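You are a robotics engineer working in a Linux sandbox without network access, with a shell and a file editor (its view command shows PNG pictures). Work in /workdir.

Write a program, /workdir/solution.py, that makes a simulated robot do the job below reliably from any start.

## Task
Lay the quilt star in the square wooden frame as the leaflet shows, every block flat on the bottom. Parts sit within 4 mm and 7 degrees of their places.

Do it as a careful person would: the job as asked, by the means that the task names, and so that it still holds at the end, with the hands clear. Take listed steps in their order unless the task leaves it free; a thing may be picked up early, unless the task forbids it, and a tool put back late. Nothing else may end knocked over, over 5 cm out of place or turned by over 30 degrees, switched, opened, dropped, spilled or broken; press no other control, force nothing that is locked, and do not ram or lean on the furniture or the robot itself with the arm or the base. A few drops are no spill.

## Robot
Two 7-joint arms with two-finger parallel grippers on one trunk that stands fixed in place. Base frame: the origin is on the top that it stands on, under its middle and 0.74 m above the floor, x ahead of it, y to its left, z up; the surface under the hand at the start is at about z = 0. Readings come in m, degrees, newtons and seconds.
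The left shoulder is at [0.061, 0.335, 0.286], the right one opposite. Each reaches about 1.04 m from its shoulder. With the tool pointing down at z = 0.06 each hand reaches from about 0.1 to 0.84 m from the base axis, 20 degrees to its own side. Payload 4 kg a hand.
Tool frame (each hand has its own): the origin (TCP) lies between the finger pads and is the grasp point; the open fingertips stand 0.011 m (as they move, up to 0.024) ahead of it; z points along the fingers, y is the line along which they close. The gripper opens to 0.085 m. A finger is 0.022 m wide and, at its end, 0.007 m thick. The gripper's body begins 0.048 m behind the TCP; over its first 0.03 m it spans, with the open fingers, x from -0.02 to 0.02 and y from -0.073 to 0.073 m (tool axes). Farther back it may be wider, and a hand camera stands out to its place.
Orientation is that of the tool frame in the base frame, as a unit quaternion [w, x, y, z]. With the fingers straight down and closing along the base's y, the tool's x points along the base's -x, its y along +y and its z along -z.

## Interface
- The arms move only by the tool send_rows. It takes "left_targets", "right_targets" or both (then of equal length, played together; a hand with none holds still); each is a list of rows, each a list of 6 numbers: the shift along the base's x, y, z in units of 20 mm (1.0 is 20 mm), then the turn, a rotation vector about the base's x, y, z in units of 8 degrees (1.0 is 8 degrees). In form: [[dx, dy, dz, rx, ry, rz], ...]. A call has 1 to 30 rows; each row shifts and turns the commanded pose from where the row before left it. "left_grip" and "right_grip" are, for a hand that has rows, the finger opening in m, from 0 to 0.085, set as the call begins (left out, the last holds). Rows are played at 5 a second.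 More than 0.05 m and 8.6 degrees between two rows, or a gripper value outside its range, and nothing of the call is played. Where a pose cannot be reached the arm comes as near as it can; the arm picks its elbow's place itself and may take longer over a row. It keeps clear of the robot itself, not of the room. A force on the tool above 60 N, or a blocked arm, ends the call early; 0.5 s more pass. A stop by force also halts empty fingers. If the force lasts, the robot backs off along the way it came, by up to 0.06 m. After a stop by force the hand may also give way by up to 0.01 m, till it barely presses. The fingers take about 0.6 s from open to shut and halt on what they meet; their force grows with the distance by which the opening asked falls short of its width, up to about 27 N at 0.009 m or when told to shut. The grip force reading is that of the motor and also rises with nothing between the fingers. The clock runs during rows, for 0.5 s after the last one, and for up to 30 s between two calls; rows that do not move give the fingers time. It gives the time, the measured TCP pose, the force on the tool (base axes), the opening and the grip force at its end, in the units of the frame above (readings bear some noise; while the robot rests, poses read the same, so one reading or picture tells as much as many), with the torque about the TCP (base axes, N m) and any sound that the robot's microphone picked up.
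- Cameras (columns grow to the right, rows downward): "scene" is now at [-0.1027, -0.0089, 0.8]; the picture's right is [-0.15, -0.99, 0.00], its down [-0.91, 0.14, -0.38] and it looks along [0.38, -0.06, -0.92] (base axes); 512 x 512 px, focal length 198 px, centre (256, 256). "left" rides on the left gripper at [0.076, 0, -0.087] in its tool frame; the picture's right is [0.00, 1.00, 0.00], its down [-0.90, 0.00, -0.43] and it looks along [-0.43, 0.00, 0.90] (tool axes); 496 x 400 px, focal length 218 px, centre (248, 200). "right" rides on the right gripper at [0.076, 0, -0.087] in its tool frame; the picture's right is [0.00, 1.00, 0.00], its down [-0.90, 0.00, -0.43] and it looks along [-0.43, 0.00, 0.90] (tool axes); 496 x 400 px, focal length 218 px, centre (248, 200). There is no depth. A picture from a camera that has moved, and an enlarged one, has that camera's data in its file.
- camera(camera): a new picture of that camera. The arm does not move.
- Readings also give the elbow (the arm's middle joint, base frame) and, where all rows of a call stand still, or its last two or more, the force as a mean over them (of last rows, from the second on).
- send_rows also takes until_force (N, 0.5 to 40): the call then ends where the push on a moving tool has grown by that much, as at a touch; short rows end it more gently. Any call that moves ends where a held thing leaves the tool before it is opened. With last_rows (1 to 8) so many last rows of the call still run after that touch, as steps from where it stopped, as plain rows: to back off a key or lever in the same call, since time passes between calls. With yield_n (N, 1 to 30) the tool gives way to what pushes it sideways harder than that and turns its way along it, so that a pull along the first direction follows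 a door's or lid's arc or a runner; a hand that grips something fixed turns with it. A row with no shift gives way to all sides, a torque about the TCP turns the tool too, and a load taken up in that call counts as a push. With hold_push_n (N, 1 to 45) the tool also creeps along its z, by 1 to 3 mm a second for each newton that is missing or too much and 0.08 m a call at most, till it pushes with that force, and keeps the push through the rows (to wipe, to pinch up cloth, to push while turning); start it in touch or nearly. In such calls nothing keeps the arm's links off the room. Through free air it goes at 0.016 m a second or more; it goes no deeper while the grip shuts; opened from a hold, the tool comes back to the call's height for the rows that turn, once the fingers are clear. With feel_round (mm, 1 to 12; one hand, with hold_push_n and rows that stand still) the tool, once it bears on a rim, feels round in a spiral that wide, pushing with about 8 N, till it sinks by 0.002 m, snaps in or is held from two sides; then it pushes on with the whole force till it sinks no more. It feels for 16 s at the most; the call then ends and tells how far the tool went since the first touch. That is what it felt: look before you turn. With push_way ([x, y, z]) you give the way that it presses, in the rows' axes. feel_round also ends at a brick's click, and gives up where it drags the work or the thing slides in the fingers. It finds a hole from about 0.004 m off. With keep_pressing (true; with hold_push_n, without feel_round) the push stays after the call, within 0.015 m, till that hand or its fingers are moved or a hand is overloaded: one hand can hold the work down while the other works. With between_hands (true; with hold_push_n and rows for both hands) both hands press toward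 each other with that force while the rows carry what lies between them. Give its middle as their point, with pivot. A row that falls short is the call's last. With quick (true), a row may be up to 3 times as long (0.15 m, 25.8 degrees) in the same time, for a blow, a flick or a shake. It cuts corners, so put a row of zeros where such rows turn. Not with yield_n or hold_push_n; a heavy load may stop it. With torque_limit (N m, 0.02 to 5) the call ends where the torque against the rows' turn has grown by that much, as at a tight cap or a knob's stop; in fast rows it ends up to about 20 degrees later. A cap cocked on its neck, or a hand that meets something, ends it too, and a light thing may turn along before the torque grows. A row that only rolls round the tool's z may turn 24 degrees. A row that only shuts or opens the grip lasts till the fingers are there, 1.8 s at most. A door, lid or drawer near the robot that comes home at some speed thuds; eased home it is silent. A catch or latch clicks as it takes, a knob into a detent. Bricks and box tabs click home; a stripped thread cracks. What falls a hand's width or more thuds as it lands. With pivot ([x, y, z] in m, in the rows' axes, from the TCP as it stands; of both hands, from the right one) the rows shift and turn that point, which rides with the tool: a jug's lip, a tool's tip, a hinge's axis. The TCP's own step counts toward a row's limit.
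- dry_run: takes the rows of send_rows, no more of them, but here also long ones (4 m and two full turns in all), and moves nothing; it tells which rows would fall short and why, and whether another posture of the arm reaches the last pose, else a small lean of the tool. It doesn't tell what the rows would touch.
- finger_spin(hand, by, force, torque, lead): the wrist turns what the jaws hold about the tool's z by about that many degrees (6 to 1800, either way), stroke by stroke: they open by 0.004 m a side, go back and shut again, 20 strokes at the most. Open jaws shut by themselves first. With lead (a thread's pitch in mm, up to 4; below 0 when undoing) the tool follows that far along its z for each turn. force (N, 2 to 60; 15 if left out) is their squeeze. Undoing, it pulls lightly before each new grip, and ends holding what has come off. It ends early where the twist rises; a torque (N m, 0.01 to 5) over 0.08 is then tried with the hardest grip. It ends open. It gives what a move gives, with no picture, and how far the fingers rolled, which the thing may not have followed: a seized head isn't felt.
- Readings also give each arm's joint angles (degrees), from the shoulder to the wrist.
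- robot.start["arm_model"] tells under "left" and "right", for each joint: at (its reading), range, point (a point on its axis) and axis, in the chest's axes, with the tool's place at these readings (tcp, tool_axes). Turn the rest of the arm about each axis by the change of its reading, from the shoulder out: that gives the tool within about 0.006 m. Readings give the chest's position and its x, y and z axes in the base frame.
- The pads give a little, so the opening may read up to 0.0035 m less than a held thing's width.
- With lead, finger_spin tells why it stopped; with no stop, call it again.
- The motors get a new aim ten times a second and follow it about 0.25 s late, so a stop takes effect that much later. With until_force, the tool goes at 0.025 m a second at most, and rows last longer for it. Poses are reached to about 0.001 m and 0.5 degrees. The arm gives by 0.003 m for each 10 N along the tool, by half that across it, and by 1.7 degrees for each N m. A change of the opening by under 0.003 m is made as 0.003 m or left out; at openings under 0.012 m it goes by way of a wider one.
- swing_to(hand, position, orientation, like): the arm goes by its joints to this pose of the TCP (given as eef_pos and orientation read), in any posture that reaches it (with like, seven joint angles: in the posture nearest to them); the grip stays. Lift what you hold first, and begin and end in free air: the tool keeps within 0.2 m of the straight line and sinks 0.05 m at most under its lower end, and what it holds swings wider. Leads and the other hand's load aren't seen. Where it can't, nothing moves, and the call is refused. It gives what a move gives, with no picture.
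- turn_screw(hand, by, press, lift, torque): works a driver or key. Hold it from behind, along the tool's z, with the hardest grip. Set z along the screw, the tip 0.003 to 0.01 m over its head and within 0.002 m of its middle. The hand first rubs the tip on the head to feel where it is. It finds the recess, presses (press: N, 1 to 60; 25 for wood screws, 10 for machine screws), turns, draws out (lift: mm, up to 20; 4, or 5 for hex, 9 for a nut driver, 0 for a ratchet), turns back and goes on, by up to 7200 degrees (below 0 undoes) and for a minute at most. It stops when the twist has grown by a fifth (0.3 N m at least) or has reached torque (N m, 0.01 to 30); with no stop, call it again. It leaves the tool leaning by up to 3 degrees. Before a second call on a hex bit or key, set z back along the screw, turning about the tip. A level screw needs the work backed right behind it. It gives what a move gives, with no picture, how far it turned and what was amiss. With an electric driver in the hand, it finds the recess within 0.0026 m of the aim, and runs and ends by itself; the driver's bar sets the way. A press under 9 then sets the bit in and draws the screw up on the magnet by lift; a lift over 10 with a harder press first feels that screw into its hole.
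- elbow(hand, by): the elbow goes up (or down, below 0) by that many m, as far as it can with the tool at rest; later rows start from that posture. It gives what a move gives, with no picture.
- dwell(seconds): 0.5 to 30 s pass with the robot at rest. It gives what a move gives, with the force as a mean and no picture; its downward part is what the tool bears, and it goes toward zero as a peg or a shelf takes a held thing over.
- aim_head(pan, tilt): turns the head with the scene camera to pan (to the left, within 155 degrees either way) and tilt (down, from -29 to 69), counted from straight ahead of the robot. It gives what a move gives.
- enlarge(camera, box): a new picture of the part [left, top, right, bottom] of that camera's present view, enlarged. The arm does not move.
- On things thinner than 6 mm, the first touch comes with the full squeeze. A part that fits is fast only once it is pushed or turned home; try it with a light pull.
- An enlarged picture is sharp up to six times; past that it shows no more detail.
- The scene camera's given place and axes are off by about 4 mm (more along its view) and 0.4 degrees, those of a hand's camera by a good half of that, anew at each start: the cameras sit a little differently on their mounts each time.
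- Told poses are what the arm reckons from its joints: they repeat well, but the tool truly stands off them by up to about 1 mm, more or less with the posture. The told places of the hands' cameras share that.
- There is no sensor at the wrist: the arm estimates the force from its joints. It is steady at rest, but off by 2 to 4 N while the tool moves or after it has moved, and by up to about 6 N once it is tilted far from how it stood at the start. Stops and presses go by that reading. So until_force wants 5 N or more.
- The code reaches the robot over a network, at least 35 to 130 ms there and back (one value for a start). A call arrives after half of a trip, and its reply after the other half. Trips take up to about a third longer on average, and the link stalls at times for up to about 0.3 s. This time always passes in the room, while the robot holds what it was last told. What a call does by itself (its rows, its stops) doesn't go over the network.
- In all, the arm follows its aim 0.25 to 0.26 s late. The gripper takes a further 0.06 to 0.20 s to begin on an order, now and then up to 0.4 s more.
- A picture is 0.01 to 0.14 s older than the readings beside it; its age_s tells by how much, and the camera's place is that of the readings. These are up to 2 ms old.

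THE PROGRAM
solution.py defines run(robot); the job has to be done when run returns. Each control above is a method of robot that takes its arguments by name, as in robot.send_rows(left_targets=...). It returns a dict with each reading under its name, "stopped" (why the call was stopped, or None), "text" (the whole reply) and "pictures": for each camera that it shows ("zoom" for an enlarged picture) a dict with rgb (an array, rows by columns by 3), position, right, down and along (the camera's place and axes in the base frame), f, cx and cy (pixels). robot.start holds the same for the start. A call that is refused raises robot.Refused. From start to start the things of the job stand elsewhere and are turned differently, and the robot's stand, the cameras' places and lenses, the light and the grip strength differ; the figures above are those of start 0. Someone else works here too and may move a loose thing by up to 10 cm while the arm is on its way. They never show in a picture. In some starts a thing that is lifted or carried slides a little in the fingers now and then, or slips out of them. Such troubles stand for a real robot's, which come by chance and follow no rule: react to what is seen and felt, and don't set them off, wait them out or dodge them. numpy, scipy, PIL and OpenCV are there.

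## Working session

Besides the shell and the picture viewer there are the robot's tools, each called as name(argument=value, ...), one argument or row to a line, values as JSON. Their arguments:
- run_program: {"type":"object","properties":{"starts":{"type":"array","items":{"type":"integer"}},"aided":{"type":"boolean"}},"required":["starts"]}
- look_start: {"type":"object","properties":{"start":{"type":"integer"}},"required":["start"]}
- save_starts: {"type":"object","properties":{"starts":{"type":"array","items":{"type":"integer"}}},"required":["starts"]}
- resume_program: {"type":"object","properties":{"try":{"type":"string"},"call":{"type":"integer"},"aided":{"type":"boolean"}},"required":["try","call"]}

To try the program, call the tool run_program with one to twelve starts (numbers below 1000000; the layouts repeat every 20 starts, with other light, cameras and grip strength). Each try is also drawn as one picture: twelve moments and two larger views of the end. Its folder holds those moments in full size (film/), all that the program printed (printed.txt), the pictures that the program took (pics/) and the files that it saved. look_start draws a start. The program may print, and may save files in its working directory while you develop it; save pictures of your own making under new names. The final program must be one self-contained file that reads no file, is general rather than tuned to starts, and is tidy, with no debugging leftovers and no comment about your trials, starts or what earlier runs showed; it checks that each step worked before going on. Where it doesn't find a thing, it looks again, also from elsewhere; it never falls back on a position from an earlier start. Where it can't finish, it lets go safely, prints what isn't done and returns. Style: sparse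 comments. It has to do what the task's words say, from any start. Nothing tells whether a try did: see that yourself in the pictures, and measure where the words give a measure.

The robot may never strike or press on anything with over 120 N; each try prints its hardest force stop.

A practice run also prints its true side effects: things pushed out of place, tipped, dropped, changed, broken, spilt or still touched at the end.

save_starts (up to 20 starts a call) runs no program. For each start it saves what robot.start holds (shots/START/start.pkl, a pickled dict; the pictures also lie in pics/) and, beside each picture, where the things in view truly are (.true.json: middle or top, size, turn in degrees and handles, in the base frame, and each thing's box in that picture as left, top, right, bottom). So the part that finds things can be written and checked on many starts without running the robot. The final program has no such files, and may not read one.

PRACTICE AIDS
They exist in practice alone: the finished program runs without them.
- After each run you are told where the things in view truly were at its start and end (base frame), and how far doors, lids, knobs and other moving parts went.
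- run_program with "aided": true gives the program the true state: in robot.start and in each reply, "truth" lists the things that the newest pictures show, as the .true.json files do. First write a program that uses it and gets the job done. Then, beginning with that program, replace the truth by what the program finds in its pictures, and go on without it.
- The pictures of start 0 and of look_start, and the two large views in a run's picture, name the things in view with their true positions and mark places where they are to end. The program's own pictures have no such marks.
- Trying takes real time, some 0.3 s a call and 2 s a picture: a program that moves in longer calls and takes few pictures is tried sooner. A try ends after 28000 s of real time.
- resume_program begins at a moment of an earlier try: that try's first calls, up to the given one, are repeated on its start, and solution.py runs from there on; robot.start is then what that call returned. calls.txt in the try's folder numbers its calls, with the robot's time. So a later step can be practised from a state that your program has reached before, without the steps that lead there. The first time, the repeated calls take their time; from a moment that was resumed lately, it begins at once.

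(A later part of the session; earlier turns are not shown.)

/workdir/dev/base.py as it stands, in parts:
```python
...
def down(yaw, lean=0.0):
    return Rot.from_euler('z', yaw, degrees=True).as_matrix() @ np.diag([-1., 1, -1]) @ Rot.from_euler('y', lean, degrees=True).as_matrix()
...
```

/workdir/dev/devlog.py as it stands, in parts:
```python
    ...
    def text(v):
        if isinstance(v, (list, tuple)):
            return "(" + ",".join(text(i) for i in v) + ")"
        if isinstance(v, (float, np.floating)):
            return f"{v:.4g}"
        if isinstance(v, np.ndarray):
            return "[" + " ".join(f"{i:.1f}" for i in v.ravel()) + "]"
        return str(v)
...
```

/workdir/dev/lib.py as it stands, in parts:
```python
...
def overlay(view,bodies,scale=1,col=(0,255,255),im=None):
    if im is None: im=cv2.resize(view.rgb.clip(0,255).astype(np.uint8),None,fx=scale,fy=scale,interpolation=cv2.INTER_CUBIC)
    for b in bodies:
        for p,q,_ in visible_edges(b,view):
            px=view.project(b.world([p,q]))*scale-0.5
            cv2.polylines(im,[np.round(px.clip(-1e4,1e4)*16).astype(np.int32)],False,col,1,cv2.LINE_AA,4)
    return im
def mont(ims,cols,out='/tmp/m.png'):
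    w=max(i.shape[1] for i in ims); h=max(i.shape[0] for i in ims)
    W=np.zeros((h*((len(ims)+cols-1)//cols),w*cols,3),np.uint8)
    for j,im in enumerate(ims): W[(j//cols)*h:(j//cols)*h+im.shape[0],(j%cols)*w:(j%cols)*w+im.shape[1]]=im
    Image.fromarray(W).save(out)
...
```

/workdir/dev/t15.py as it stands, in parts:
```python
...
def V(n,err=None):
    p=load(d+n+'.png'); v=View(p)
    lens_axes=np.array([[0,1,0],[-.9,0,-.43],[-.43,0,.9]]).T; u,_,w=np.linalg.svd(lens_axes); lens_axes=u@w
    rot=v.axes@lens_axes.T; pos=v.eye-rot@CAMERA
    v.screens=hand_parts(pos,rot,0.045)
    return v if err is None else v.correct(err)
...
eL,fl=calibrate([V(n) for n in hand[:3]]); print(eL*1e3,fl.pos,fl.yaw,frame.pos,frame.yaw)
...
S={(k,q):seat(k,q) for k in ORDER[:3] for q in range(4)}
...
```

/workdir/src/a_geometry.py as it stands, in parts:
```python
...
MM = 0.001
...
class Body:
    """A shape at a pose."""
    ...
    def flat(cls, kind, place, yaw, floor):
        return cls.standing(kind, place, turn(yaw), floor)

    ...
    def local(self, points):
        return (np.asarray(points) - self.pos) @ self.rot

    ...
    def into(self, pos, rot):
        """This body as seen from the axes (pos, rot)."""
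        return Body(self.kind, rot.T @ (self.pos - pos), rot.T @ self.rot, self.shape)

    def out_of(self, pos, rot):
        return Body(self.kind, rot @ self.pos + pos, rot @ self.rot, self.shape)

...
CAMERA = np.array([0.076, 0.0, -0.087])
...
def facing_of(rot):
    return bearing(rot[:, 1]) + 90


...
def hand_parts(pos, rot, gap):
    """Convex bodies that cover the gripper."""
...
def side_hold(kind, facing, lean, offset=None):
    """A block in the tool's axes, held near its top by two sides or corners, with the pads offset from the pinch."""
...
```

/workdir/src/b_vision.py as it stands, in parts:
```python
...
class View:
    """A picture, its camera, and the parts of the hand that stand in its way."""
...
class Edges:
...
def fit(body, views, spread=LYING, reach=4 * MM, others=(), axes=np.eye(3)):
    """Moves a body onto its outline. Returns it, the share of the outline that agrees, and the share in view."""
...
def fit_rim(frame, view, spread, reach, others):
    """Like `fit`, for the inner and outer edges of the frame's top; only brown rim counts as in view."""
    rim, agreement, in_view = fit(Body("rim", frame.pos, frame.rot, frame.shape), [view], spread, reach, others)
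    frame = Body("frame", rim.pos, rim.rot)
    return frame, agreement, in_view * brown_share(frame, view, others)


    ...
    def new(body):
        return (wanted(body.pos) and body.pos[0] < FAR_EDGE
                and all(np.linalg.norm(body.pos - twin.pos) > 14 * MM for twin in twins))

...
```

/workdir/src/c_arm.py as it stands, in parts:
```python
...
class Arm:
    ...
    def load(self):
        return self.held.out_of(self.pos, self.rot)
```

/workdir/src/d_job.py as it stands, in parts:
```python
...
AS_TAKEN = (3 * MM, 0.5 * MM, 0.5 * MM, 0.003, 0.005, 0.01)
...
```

```bash
cd /workdir && cat > dev/t16.py <<'E'
import glob,re,sys,numpy as np,collections
first=collections.defaultdict(list); down=collections.defaultdict(list); last=collections.defaultdict(list)
for d in sorted(sum((glob.glob(a) for a in sys.argv[1:]),[])):
    try: L=open(d+'/log.txt').read().splitlines()
    except OSError: continue
    cur=None; seen={}; lays=collections.Counter(); pend=set(); retries=0; n=0
    for l in L:
        m=re.match(r'lay (\w+) (\d)',l)
        if m: cur=(m[1],int(m[2])); n=0
        m=re.match(r'\s+down \[(.*)\] (\S+) (\w+)',l)
        if m:
            v=list(map(float,m[1].split())); n+=1
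            if v[2]<2: down[cur[0]].append(v[:2]); lays[cur]+=1; pend.add(cur)
            else: retries+=1
        m=re.match(r'\s+seen \((\w+),(\d)\) \[(.*)\] (\S+)',l)
        if m:
            k=(m[1],int(m[2])); v=list(map(float,m[3].split()))+[float(m[4])]
            if k in pend: first[k[0]].append(v); pend.discard(k)
            seen[k]=v
    for k,v in seen.items(): last[k[0]].append(v)
    print(d[5:],'drops',sum('DROP' in l for l in L),'relaid',[k for k,c in lays.items() if c>1],'retries',retries,'loose',sum(l.startswith('  loose') for l in L), 'weak',sum(l.startswith('  weak') for l in L))
np.set_printoptions(precision=2,suppress=True)
for name,D in (('down',down),('first',first),('last',last)):
    for k,v in D.items():
        v=np.array(v); print(name,k,len(v),'mean',v.mean(0),'sd',v.std(0),'min',v.min(0),'max',v.max(0))
E
python3 dev/t16.py 'runs/011_*' 'runs/012_*' 'runs/019_*'
```

```text
011_start0 drops 0 relaid [] retries 0 loose 0 weak 0
011_start2 drops 0 relaid [] retries 0 loose 0 weak 0
011_start3 drops 0 relaid [] retries 0 loose 0 weak 0
011_start4 drops 0 relaid [] retries 0 loose 0 weak 0
011_start5 drops 0 relaid [] retries 0 loose 0 weak 0
011_start7 drops 0 relaid [] retries 0 loose 0 weak 0
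012_start0 drops 6 relaid [] retries 0 loose 13 weak 0
012_start10 drops 4 relaid [] retries 0 loose 4 weak 0
012_start6 drops 7 relaid [] retries 2 loose 10 weak 1
012_start7 drops 9 relaid [('triangle', 3), ('yellow', 2)] retries 0 loose 21 weak 1
012_start8 drops 10 relaid [] retries 0 loose 23 weak 0
012_start9 drops 3 relaid [] retries 0 loose 3 weak 0
019_start100 drops 0 relaid [] retries 0 loose 9 weak 1
019_start101 drops 0 relaid [] retries 0 loose 2 weak 0
019_start102 drops 0 relaid [] retries 0 loose 0 weak 0
019_start103 drops 0 relaid [] retries 0 loose 0 weak 0
019_start104 drops 0 relaid [] retries 0 loose 1 weak 0
019_start105 drops 0 relaid [] retries 0 loose 3 weak 0
019_start106 drops 0 relaid [] retries 0 loose 0 weak 0
019_start107 drops 0 relaid [] retries 0 loose 2 weak 1
019_start108 drops 0 relaid [] retries 0 loose 0 weak 0
019_start109 drops 0 relaid [] retries 0 loose 1 weak 0
down square 86 mean [-0.   -0.03] sd [0.29 0.29] min [-0.8 -0.7] max [0.6 0.7]
down triangle 77 mean [-0.05  0.09] sd [0.32 0.36] min [-0.8 -0.6] max [0.8 1.3]
down yellow 65 mean [-0.    0.03] sd [0.39 0.37] min [-0.7 -0.9] max [0.9 1.1]
down red 61 mean [0.02 0.05] sd [0.42 0.41] min [-1.  -0.8] max [0.8 1. ]
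first square 86 mean [-0.31 -0.31 -0.02] sd [0.32 0.31 0.28] min [-1.4 -1.5 -0.6] max [0.2 0.2 1.3]
first triangle 77 mean [-0.05  0.15  0.  ] sd [0.3  0.46 0.27] min [-0.8 -1.  -1. ] max [0.5 1.1 0.6]
first yellow 65 mean [0.21 0.16 0.04] sd [0.57 0.44 0.37] min [-1.1 -1.  -0.8] max [1.4 1.  0.7]
first red 61 mean [ 0.12  0.19 -0.  ] sd [0.41 0.62 0.53] min [-1.  -1.4 -1. ] max [1.1 1.2 1.7]
last square 87 mean [-0.18 -0.17 -0.03] sd [0.32 0.28 0.28] min [-1.  -1.  -0.7] max [0.3 0.4 0.6]
last triangle 76 mean [0.22 0.01 0.03] sd [0.28 0.74 0.21] min [-0.5 -2.8 -0.8] max [0.9 2.4 0.6]
last yellow 64 mean [ 0.2   0.15 -0.17] sd [0.67 0.49 0.6 ] min [-1.8 -1.  -2. ] max [1.9 1.5 1. ]
last red 61 mean [0.18 0.17 0.05] sd [0.44 0.53 0.56] min [-0.9 -0.8 -1.2] max [1.1 1.2 1.9]
```

```bash
cd /workdir && cat > dev/t17.py <<'E'
exec(open('dev/t15.py').read().split("ims=[]")[0])
np.set_printoptions(precision=2,suppress=True)
lens_axes=np.array([[0,1,0],[-.9,0,-.43],[-.43,0,.9]]).T; u,_,w=np.linalg.svd(lens_axes); lens_axes=u@w
ims=[]
for insp,hz,hl,k in (('293_zoom','303_zoom','304_left',0),('318_zoom','328_zoom','329_left',2),('344_zoom','353_zoom','354_left',3)):
    keys=[x for x in S if x[0]!='yellow']
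    fr=fit_rim(fl,V(insp,eL),(0.004,0.004,0.001,0,0,0.03),5*MM,[S[x].out_of(fl.pos,fl.rot) for x in keys])[0]
    v=V(hz,eL); raw=View(load(d+hl+'.png')); rot=raw.axes@lens_axes.T; pos=raw.eye-rot@CAMERA
    v.screens=hand_parts(pos,rot,0.032)
    best=max((fit(side_hold('yellow',f,0).out_of(pos,rot),[v],AS_TAKEN,3*MM,[],rot) for f in (22.5,-22.5)),key=evidence)
    load_=best[0]
    v2=V(hl,eL); v2.screens=v.screens
    level=Body.flat('frame',fr.pos,fr.yaw,0)
    oth=[S[x].out_of(fr.pos,fr.rot) for x in keys]+[load_]
    f2,a,iv=fit_rim(level,v2,(0.004,0.004,0.001,0,0,0.03),5*MM,oth)
    print(insp,fr.pos*1e3,round(fr.yaw,2),'| close',f2.pos*1e3,round(f2.yaw,2),round(a,2),round(iv,2),'| held',load_.into(pos,rot).pos*1e3,round(best[1],2), 'facing',round(facing_of(rot)), 'vs seat', S['yellow',k].out_of(f2.pos,f2.rot).local(load_.pos)*1e3)
    ims+= [overlay(v,[load_],2)[::1,::1], overlay(v2,[Body('rim',f2.pos,f2.rot,f2.shape)]+oth[:-1],2)]
mont(ims[2:4],2)
E
python3 dev/t17.py
```

```text
[ 1.98604006  0.04801163 -2.23636477 -0.45156297 -2.07627017 -1.17573233] [0.41825487 0.04524454 0.011     ] 86.21049203344894 [0.41930093 0.04541093 0.011     ] 86.3493774287867
['210_zoom', '216_zoom', '219_zoom', '226_zoom', '227_left', '241_zoom', '243_zoom', '244_zoom', '245_zoom', '250_zoom', '253_zoom', '265_zoom', '269_zoom', '275_zoom', '276_left', '293_zoom', '296_zoom', '303_zoom', '304_left', '318_zoom', '321_zoom', '328_zoom', '329_left', '344_zoom', '347_zoom', '353_zoom', '354_left', '371_zoom']
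293_zoom [417.97  45.44  11.55] 86.24 | close [418.08  45.05  11.1 ] 86.25 0.93 0.36 | held [ 0.94  0.16 30.52] 1.0 facing -49 vs seat [-4.29  0.47 25.36]
318_zoom [418.39  44.93  11.  ] 86.24 | close [418.56  44.99  11.32] 86.24 0.68 0.51 | held [ 0.4   0.09 30.13] 0.91 facing -49 vs seat [-0.14 -0.44 32.5 ]
344_zoom [418.32  45.01  11.46] 86.28 | close [418.37  45.24  11.08] 86.28 0.78 0.45 | held [-0.24  0.06 30.32] 0.94 facing 41 vs seat [ 0.33 -0.79 33.18]
```

View /tmp/m.png

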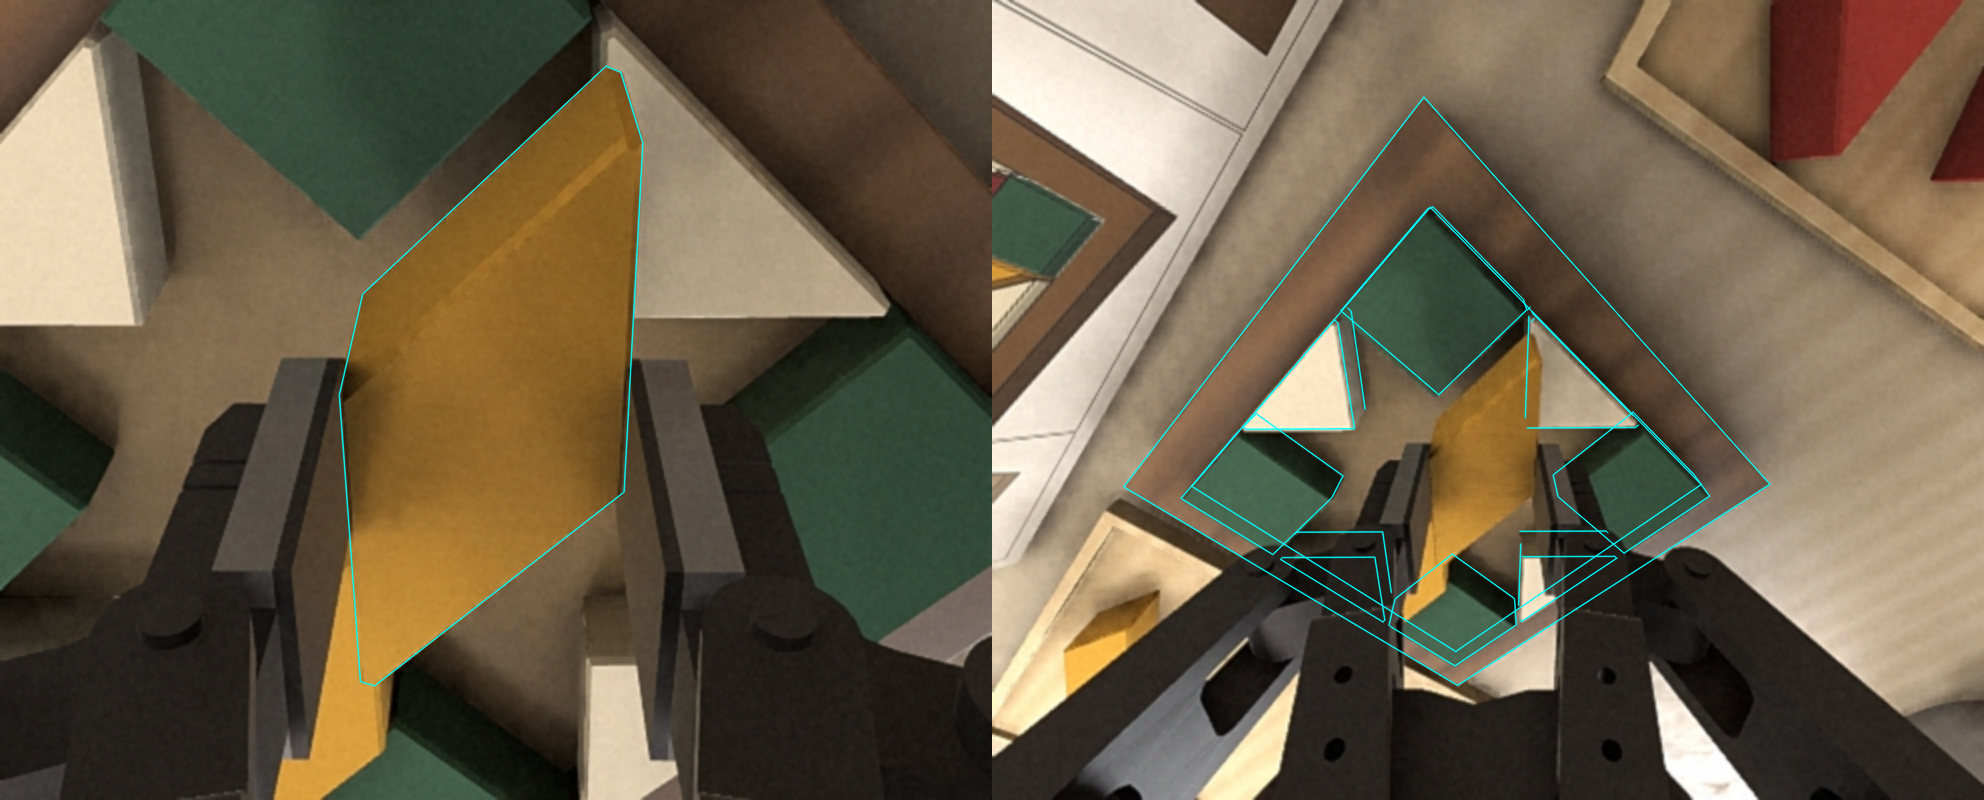

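```bash
cd /workdir && grep -n "miss" src/c_arm.py | head; cat > dev/t18.py <<'E'
import glob,re,sys,numpy as np,collections
np.set_printoptions(precision=2,suppress=True,linewidth=200)
rec=[]
for d in sorted(sum((glob.glob(a) for a in sys.argv[1:]),[])):
    try: L=open(d+'/log.txt').read().splitlines()
    except OSError: continue
    cur=None
    for i,l in enumerate(L):
        m=re.match(r'lay (\w+) (\d)',l)
        if m: cur=dict(kind=m[1],q=int(m[2]),d=d[5:],steps=[],line=i)
        if cur is None: continue
        m=re.match(r'\s+go (\w) (\S+) aim \[(.*?)\] err \[(.*?)\] \[(.*?)\] F \((.*?)\)',l)
        if m: cur['steps'].append(['go',np.array(m[3].split(),float),np.array(m[4].split(),float),np.array(m[6].split(','),float)])
        m=re.match(r'\s+miss \[(.*)\]',l)
        if m: cur['steps'].append(['miss',np.array(m[1].split(),float)])
        m=re.match(r'\s+down \[(.*)\] (\S+) (\w+)',l)
        if m:
            cur['down']=np.array(m[1].split(),float)
            gos=[s for s in cur['steps'] if s[0]=='go']
            zlast=gos[-2][1][2]
            n=0
            for g in gos[-2::-1]:
                if abs(g[1][2]-zlast)<2.5: n+=1
                else: break
            cur['n']=n-1
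            ms=[s[1] for s in cur['steps'] if s[0]=='miss'][-n:]
            cur['misses']=[round(float(np.hypot(*x[:2])),1) for x in ms]
            cur['jump']=np.hypot(*((gos[-1][1]+gos[-1][2])-(gos[-2][1]+gos[-2][2]))[:2])
            rec.append(cur); cur=dict(cur,steps=[])
        m=re.match(r'\s+seen \((\w+),(\d)\) \[(.*)\] (\S+)',l)
        if m and rec and rec[-1]['kind']==m[1] and rec[-1]['q']==int(m[2]) and 'seen' not in rec[-1]: rec[-1]['seen']=np.array(m[3].split(),float)
for n in range(5):
    R=[r for r in rec if r['n']==n and 'seen' in r]
    if R: 
        a=np.array([np.hypot(*r['down'][:2]) for r in R]); b=np.array([np.hypot(*r['seen']) for r in R]); j=np.array([r['jump'] for r in R])
        print(n,len(R),'down mean %.2f max %.2f'%(a.mean(),a.max()),'seen mean %.2f max %.2f'%(b.mean(),b.max()),'jump %.2f %.2f'%(j.mean(),j.max()))
for r in sorted([r for r in rec if 'seen' in r],key=lambda r:-np.hypot(*r['seen']))[:20]: print(r['d'],r['line'],r['kind'],r['n'],r['misses'],r['down'],r['seen'],round(r['jump'],1))
print(sorted((max(r['misses']) for r in rec),reverse=True)[:20])
E
python3 dev/t18.py 'runs/01[1-9]_*'
```

```text
188:            miss = np.append(target.pos - load.pos, wrap(target.yaw - load.yaw))
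189:            log("    miss", miss * (1e3, 1e3, 1e3, 1))
190:            if np.hypot(*miss[:2]) < 0.5 * MM and abs(miss[2]) < 1 * MM and abs(miss[3]) < 0.45:
192:            self.lag = np.clip(self.lag + 0.9 * miss, -np.array(MOST_LAG), MOST_LAG)
0 283 down mean 0.42 max 1.17 seen mean 0.57 max 2.30 jump 0.41 1.36
1 131 down mean 0.43 max 1.44 seen mean 0.60 max 1.81 jump 0.41 1.64
2 44 down mean 0.41 max 0.91 seen mean 0.63 max 1.57 jump 0.43 0.92
3 32 down mean 0.46 max 1.32 seen mean 0.66 max 1.68 jump 0.51 1.30
4 83 down mean 0.52 max 1.12 seen mean 0.72 max 1.71 jump 0.52 1.08
015_start17 1182 red 0 [0.4] [-0.3  0.7  0.6] [0.  2.3] 0.9
014_start11 1203 red 0 [0.4] [-0.2  0.1 -1. ] [0.4 2. ] 0.3
014_start12 629 yellow 0 [0.3] [ 0.4 -0.5 -0.6] [ 1.9 -0.3] 0.3
018_start23 203 triangle 1 [0.7, 0.2] [-0.4  0.2  0.2] [0.2 1.8] 0.3
012_start6 142 square 1 [0.8, 0.2] [-0.2  0.1  2. ] [-1.2 -1.3] 0.2
015_start17 33 square 4 [0.3, 0.5, 0.5, 0.8, 1.0] [ 0.  -0.1  0.6] [-0.6 -1.6] 0.2
017_start23 57 square 3 [1.4, 0.7, 1.2, 0.3] [ 0.3 -0.8  0.8] [-0.5 -1.6] 0.7
017_start31 1291 red 1 [0.9, 0.4] [-0.8  1.2  0.6] [-0.5  1.5] 1.6
015_start18 1726 red 4 [0.8, 0.8, 0.6, 0.5, 0.6] [-0.2  0.5 -0.5] [-0.7  1.4] 1.1
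017_start34 725 triangle 2 [1.8, 0.8, 0.1] [ 0.9 -0.1 -0.8] [-0.7 -1.4] 0.7
011_start5 755 red 4 [0.2, 0.9, 0.5, 1.2, 1.1] [0.8 0.3 0. ] [1.1 1.1] 0.2
014_start12 1426 red 2 [1.2, 0.5, 0.3] [ 0.7 -0.1  0.1] [0.4 1.5] 0.4
018_start23 278 yellow 1 [0.6, 0.4] [-0.5  0.2 -0.2] [-1.5 -0.3] 0.5
019_start107 33 square 1 [0.9, 0.4] [-0.  -0.7  0.6] [-0.3 -1.5] 0.5
015_start18 432 triangle 4 [0.5, 0.7, 0.8, 0.7, 0.7] [-0.9 -0.2 -1.1] [-1.2  0.9] 0.7
015_start19 900 red 1 [0.7, 0.5] [ 0.  -0.3 -0.3] [ 0.  -1.5] 0.2
011_start3 428 yellow 0 [0.0] [ 0.5 -0.4  0.2] [ 1.4 -0.5] 0.6
014_start12 736 yellow 3 [0.6, 0.7, 0.9, 0.0] [-0.1  0.3  0.2] [1.4 0.5] 0.4
014_start13 91 square 4 [0.6, 0.5, 0.6, 0.5, 0.5] [-0.5  0.1  0.5] [-1.4 -0.5] 0.9
014_start13 484 yellow 0 [0.4] [ 0.5  0.6 -0.3] [0.6 1.3] 0.4
[3.0, 2.8, 2.6, 2.4, 1.9, 1.8, 1.4, 1.4, 1.4, 1.4, 1.4, 1.4, 1.4, 1.3, 1.3, 1.3, 1.3, 1.3, 1.3, 1.3]
```

```bash
cd /workdir && cat > dev/slips.py <<'E'
import glob,re,os,sys,json
from PIL import Image, ImageDraw
code={'send_rows':'s','dry_run':'d','enlarge':'e','camera':'c','swing_to':'w','aim_head':'a','elbow':''}
tiles=[]
for d in sorted(sum((glob.glob(a) for a in sys.argv[1:]),[])):
    allrows=[l.split() for l in open(d+'/calls.txt') if l.strip()]
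    pics=[f for f in sorted(glob.glob(d+'/pics/*.png'),key=lambda p:int(os.path.basename(p).split('_')[0])) if not os.path.basename(f).startswith('000')]
    shots=[r[0] for r in allrows if r[3] in('enlarge','camera')]
    assert len(shots)==len(pics),(len(shots),len(pics))
    pic=dict(zip(shots,pics))
    rows=[r for r in allrows if code.get(r[3],'?')]
    s=''.join(code.get(r[3],'?') for r in rows)
    hits=list(re.finditer(r'esssd+ss+?(?<=dss)(?:s{0,2}?(?<=dss))(d+se){3}',s))
    print(d,'slips',[rows[m.start()][0] for m in hits],'lays',s.count('ec')-0,'met',len(re.findall(r'dsesss(d+se){3}',s)))
    for m in hits:
        es=[i for i in range(m.start(),m.end()) if s[i]=='e']
        for i in (es[0],es[2]):
            im=Image.open(pic[rows[i][0]]).convert('RGB').resize((310,250)); ImageDraw.Draw(im).text((4,4),d[-3:]+' call '+rows[i][0],fill=(255,0,255)); tiles.append(im)
sh=Image.new('RGB',(310*6,250*max(1,(len(tiles)+5)//6)))
for i,t in enumerate(tiles): sh.paste(t,((i%6)*310,(i//6)*250))
sh.save('/tmp/m.png')
E
python3 dev/slips.py 'runs/019_*'; python3 dev/slips.py 'runs/020_*'
```

```text
runs/019_start100 slips ['22', '93', '188', '391', '416', '461', '507'] lays 16 met 0
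runs/019_start101 slips [] lays 16 met 0
runs/019_start102 slips [] lays 16 met 0
runs/019_start103 slips [] lays 16 met 0
runs/019_start104 slips ['419'] lays 16 met 0
runs/019_start105 slips ['147'] lays 16 met 0
runs/019_start106 slips [] lays 16 met 0
runs/019_start107 slips [] lays 16 met 0
runs/019_start108 slips [] lays 16 met 0
runs/019_start109 slips ['219'] lays 16 met 0
runs/020_start110 slips [] lays 16 met 0
runs/020_start111 slips ['317'] lays 16 met 0
runs/020_start112 slips ['277', '325', '428'] lays 17 met 0
runs/020_start113 slips [] lays 19 met 1
runs/020_start114 slips ['361'] lays 16 met 0
runs/020_start115 slips [] lays 16 met 0
runs/020_start116 slips [] lays 16 met 0
runs/020_start117 slips [] lays 16 met 0
runs/020_start118 slips [] lays 16 met 0
runs/020_start119 slips [] lays 16 met 0
```

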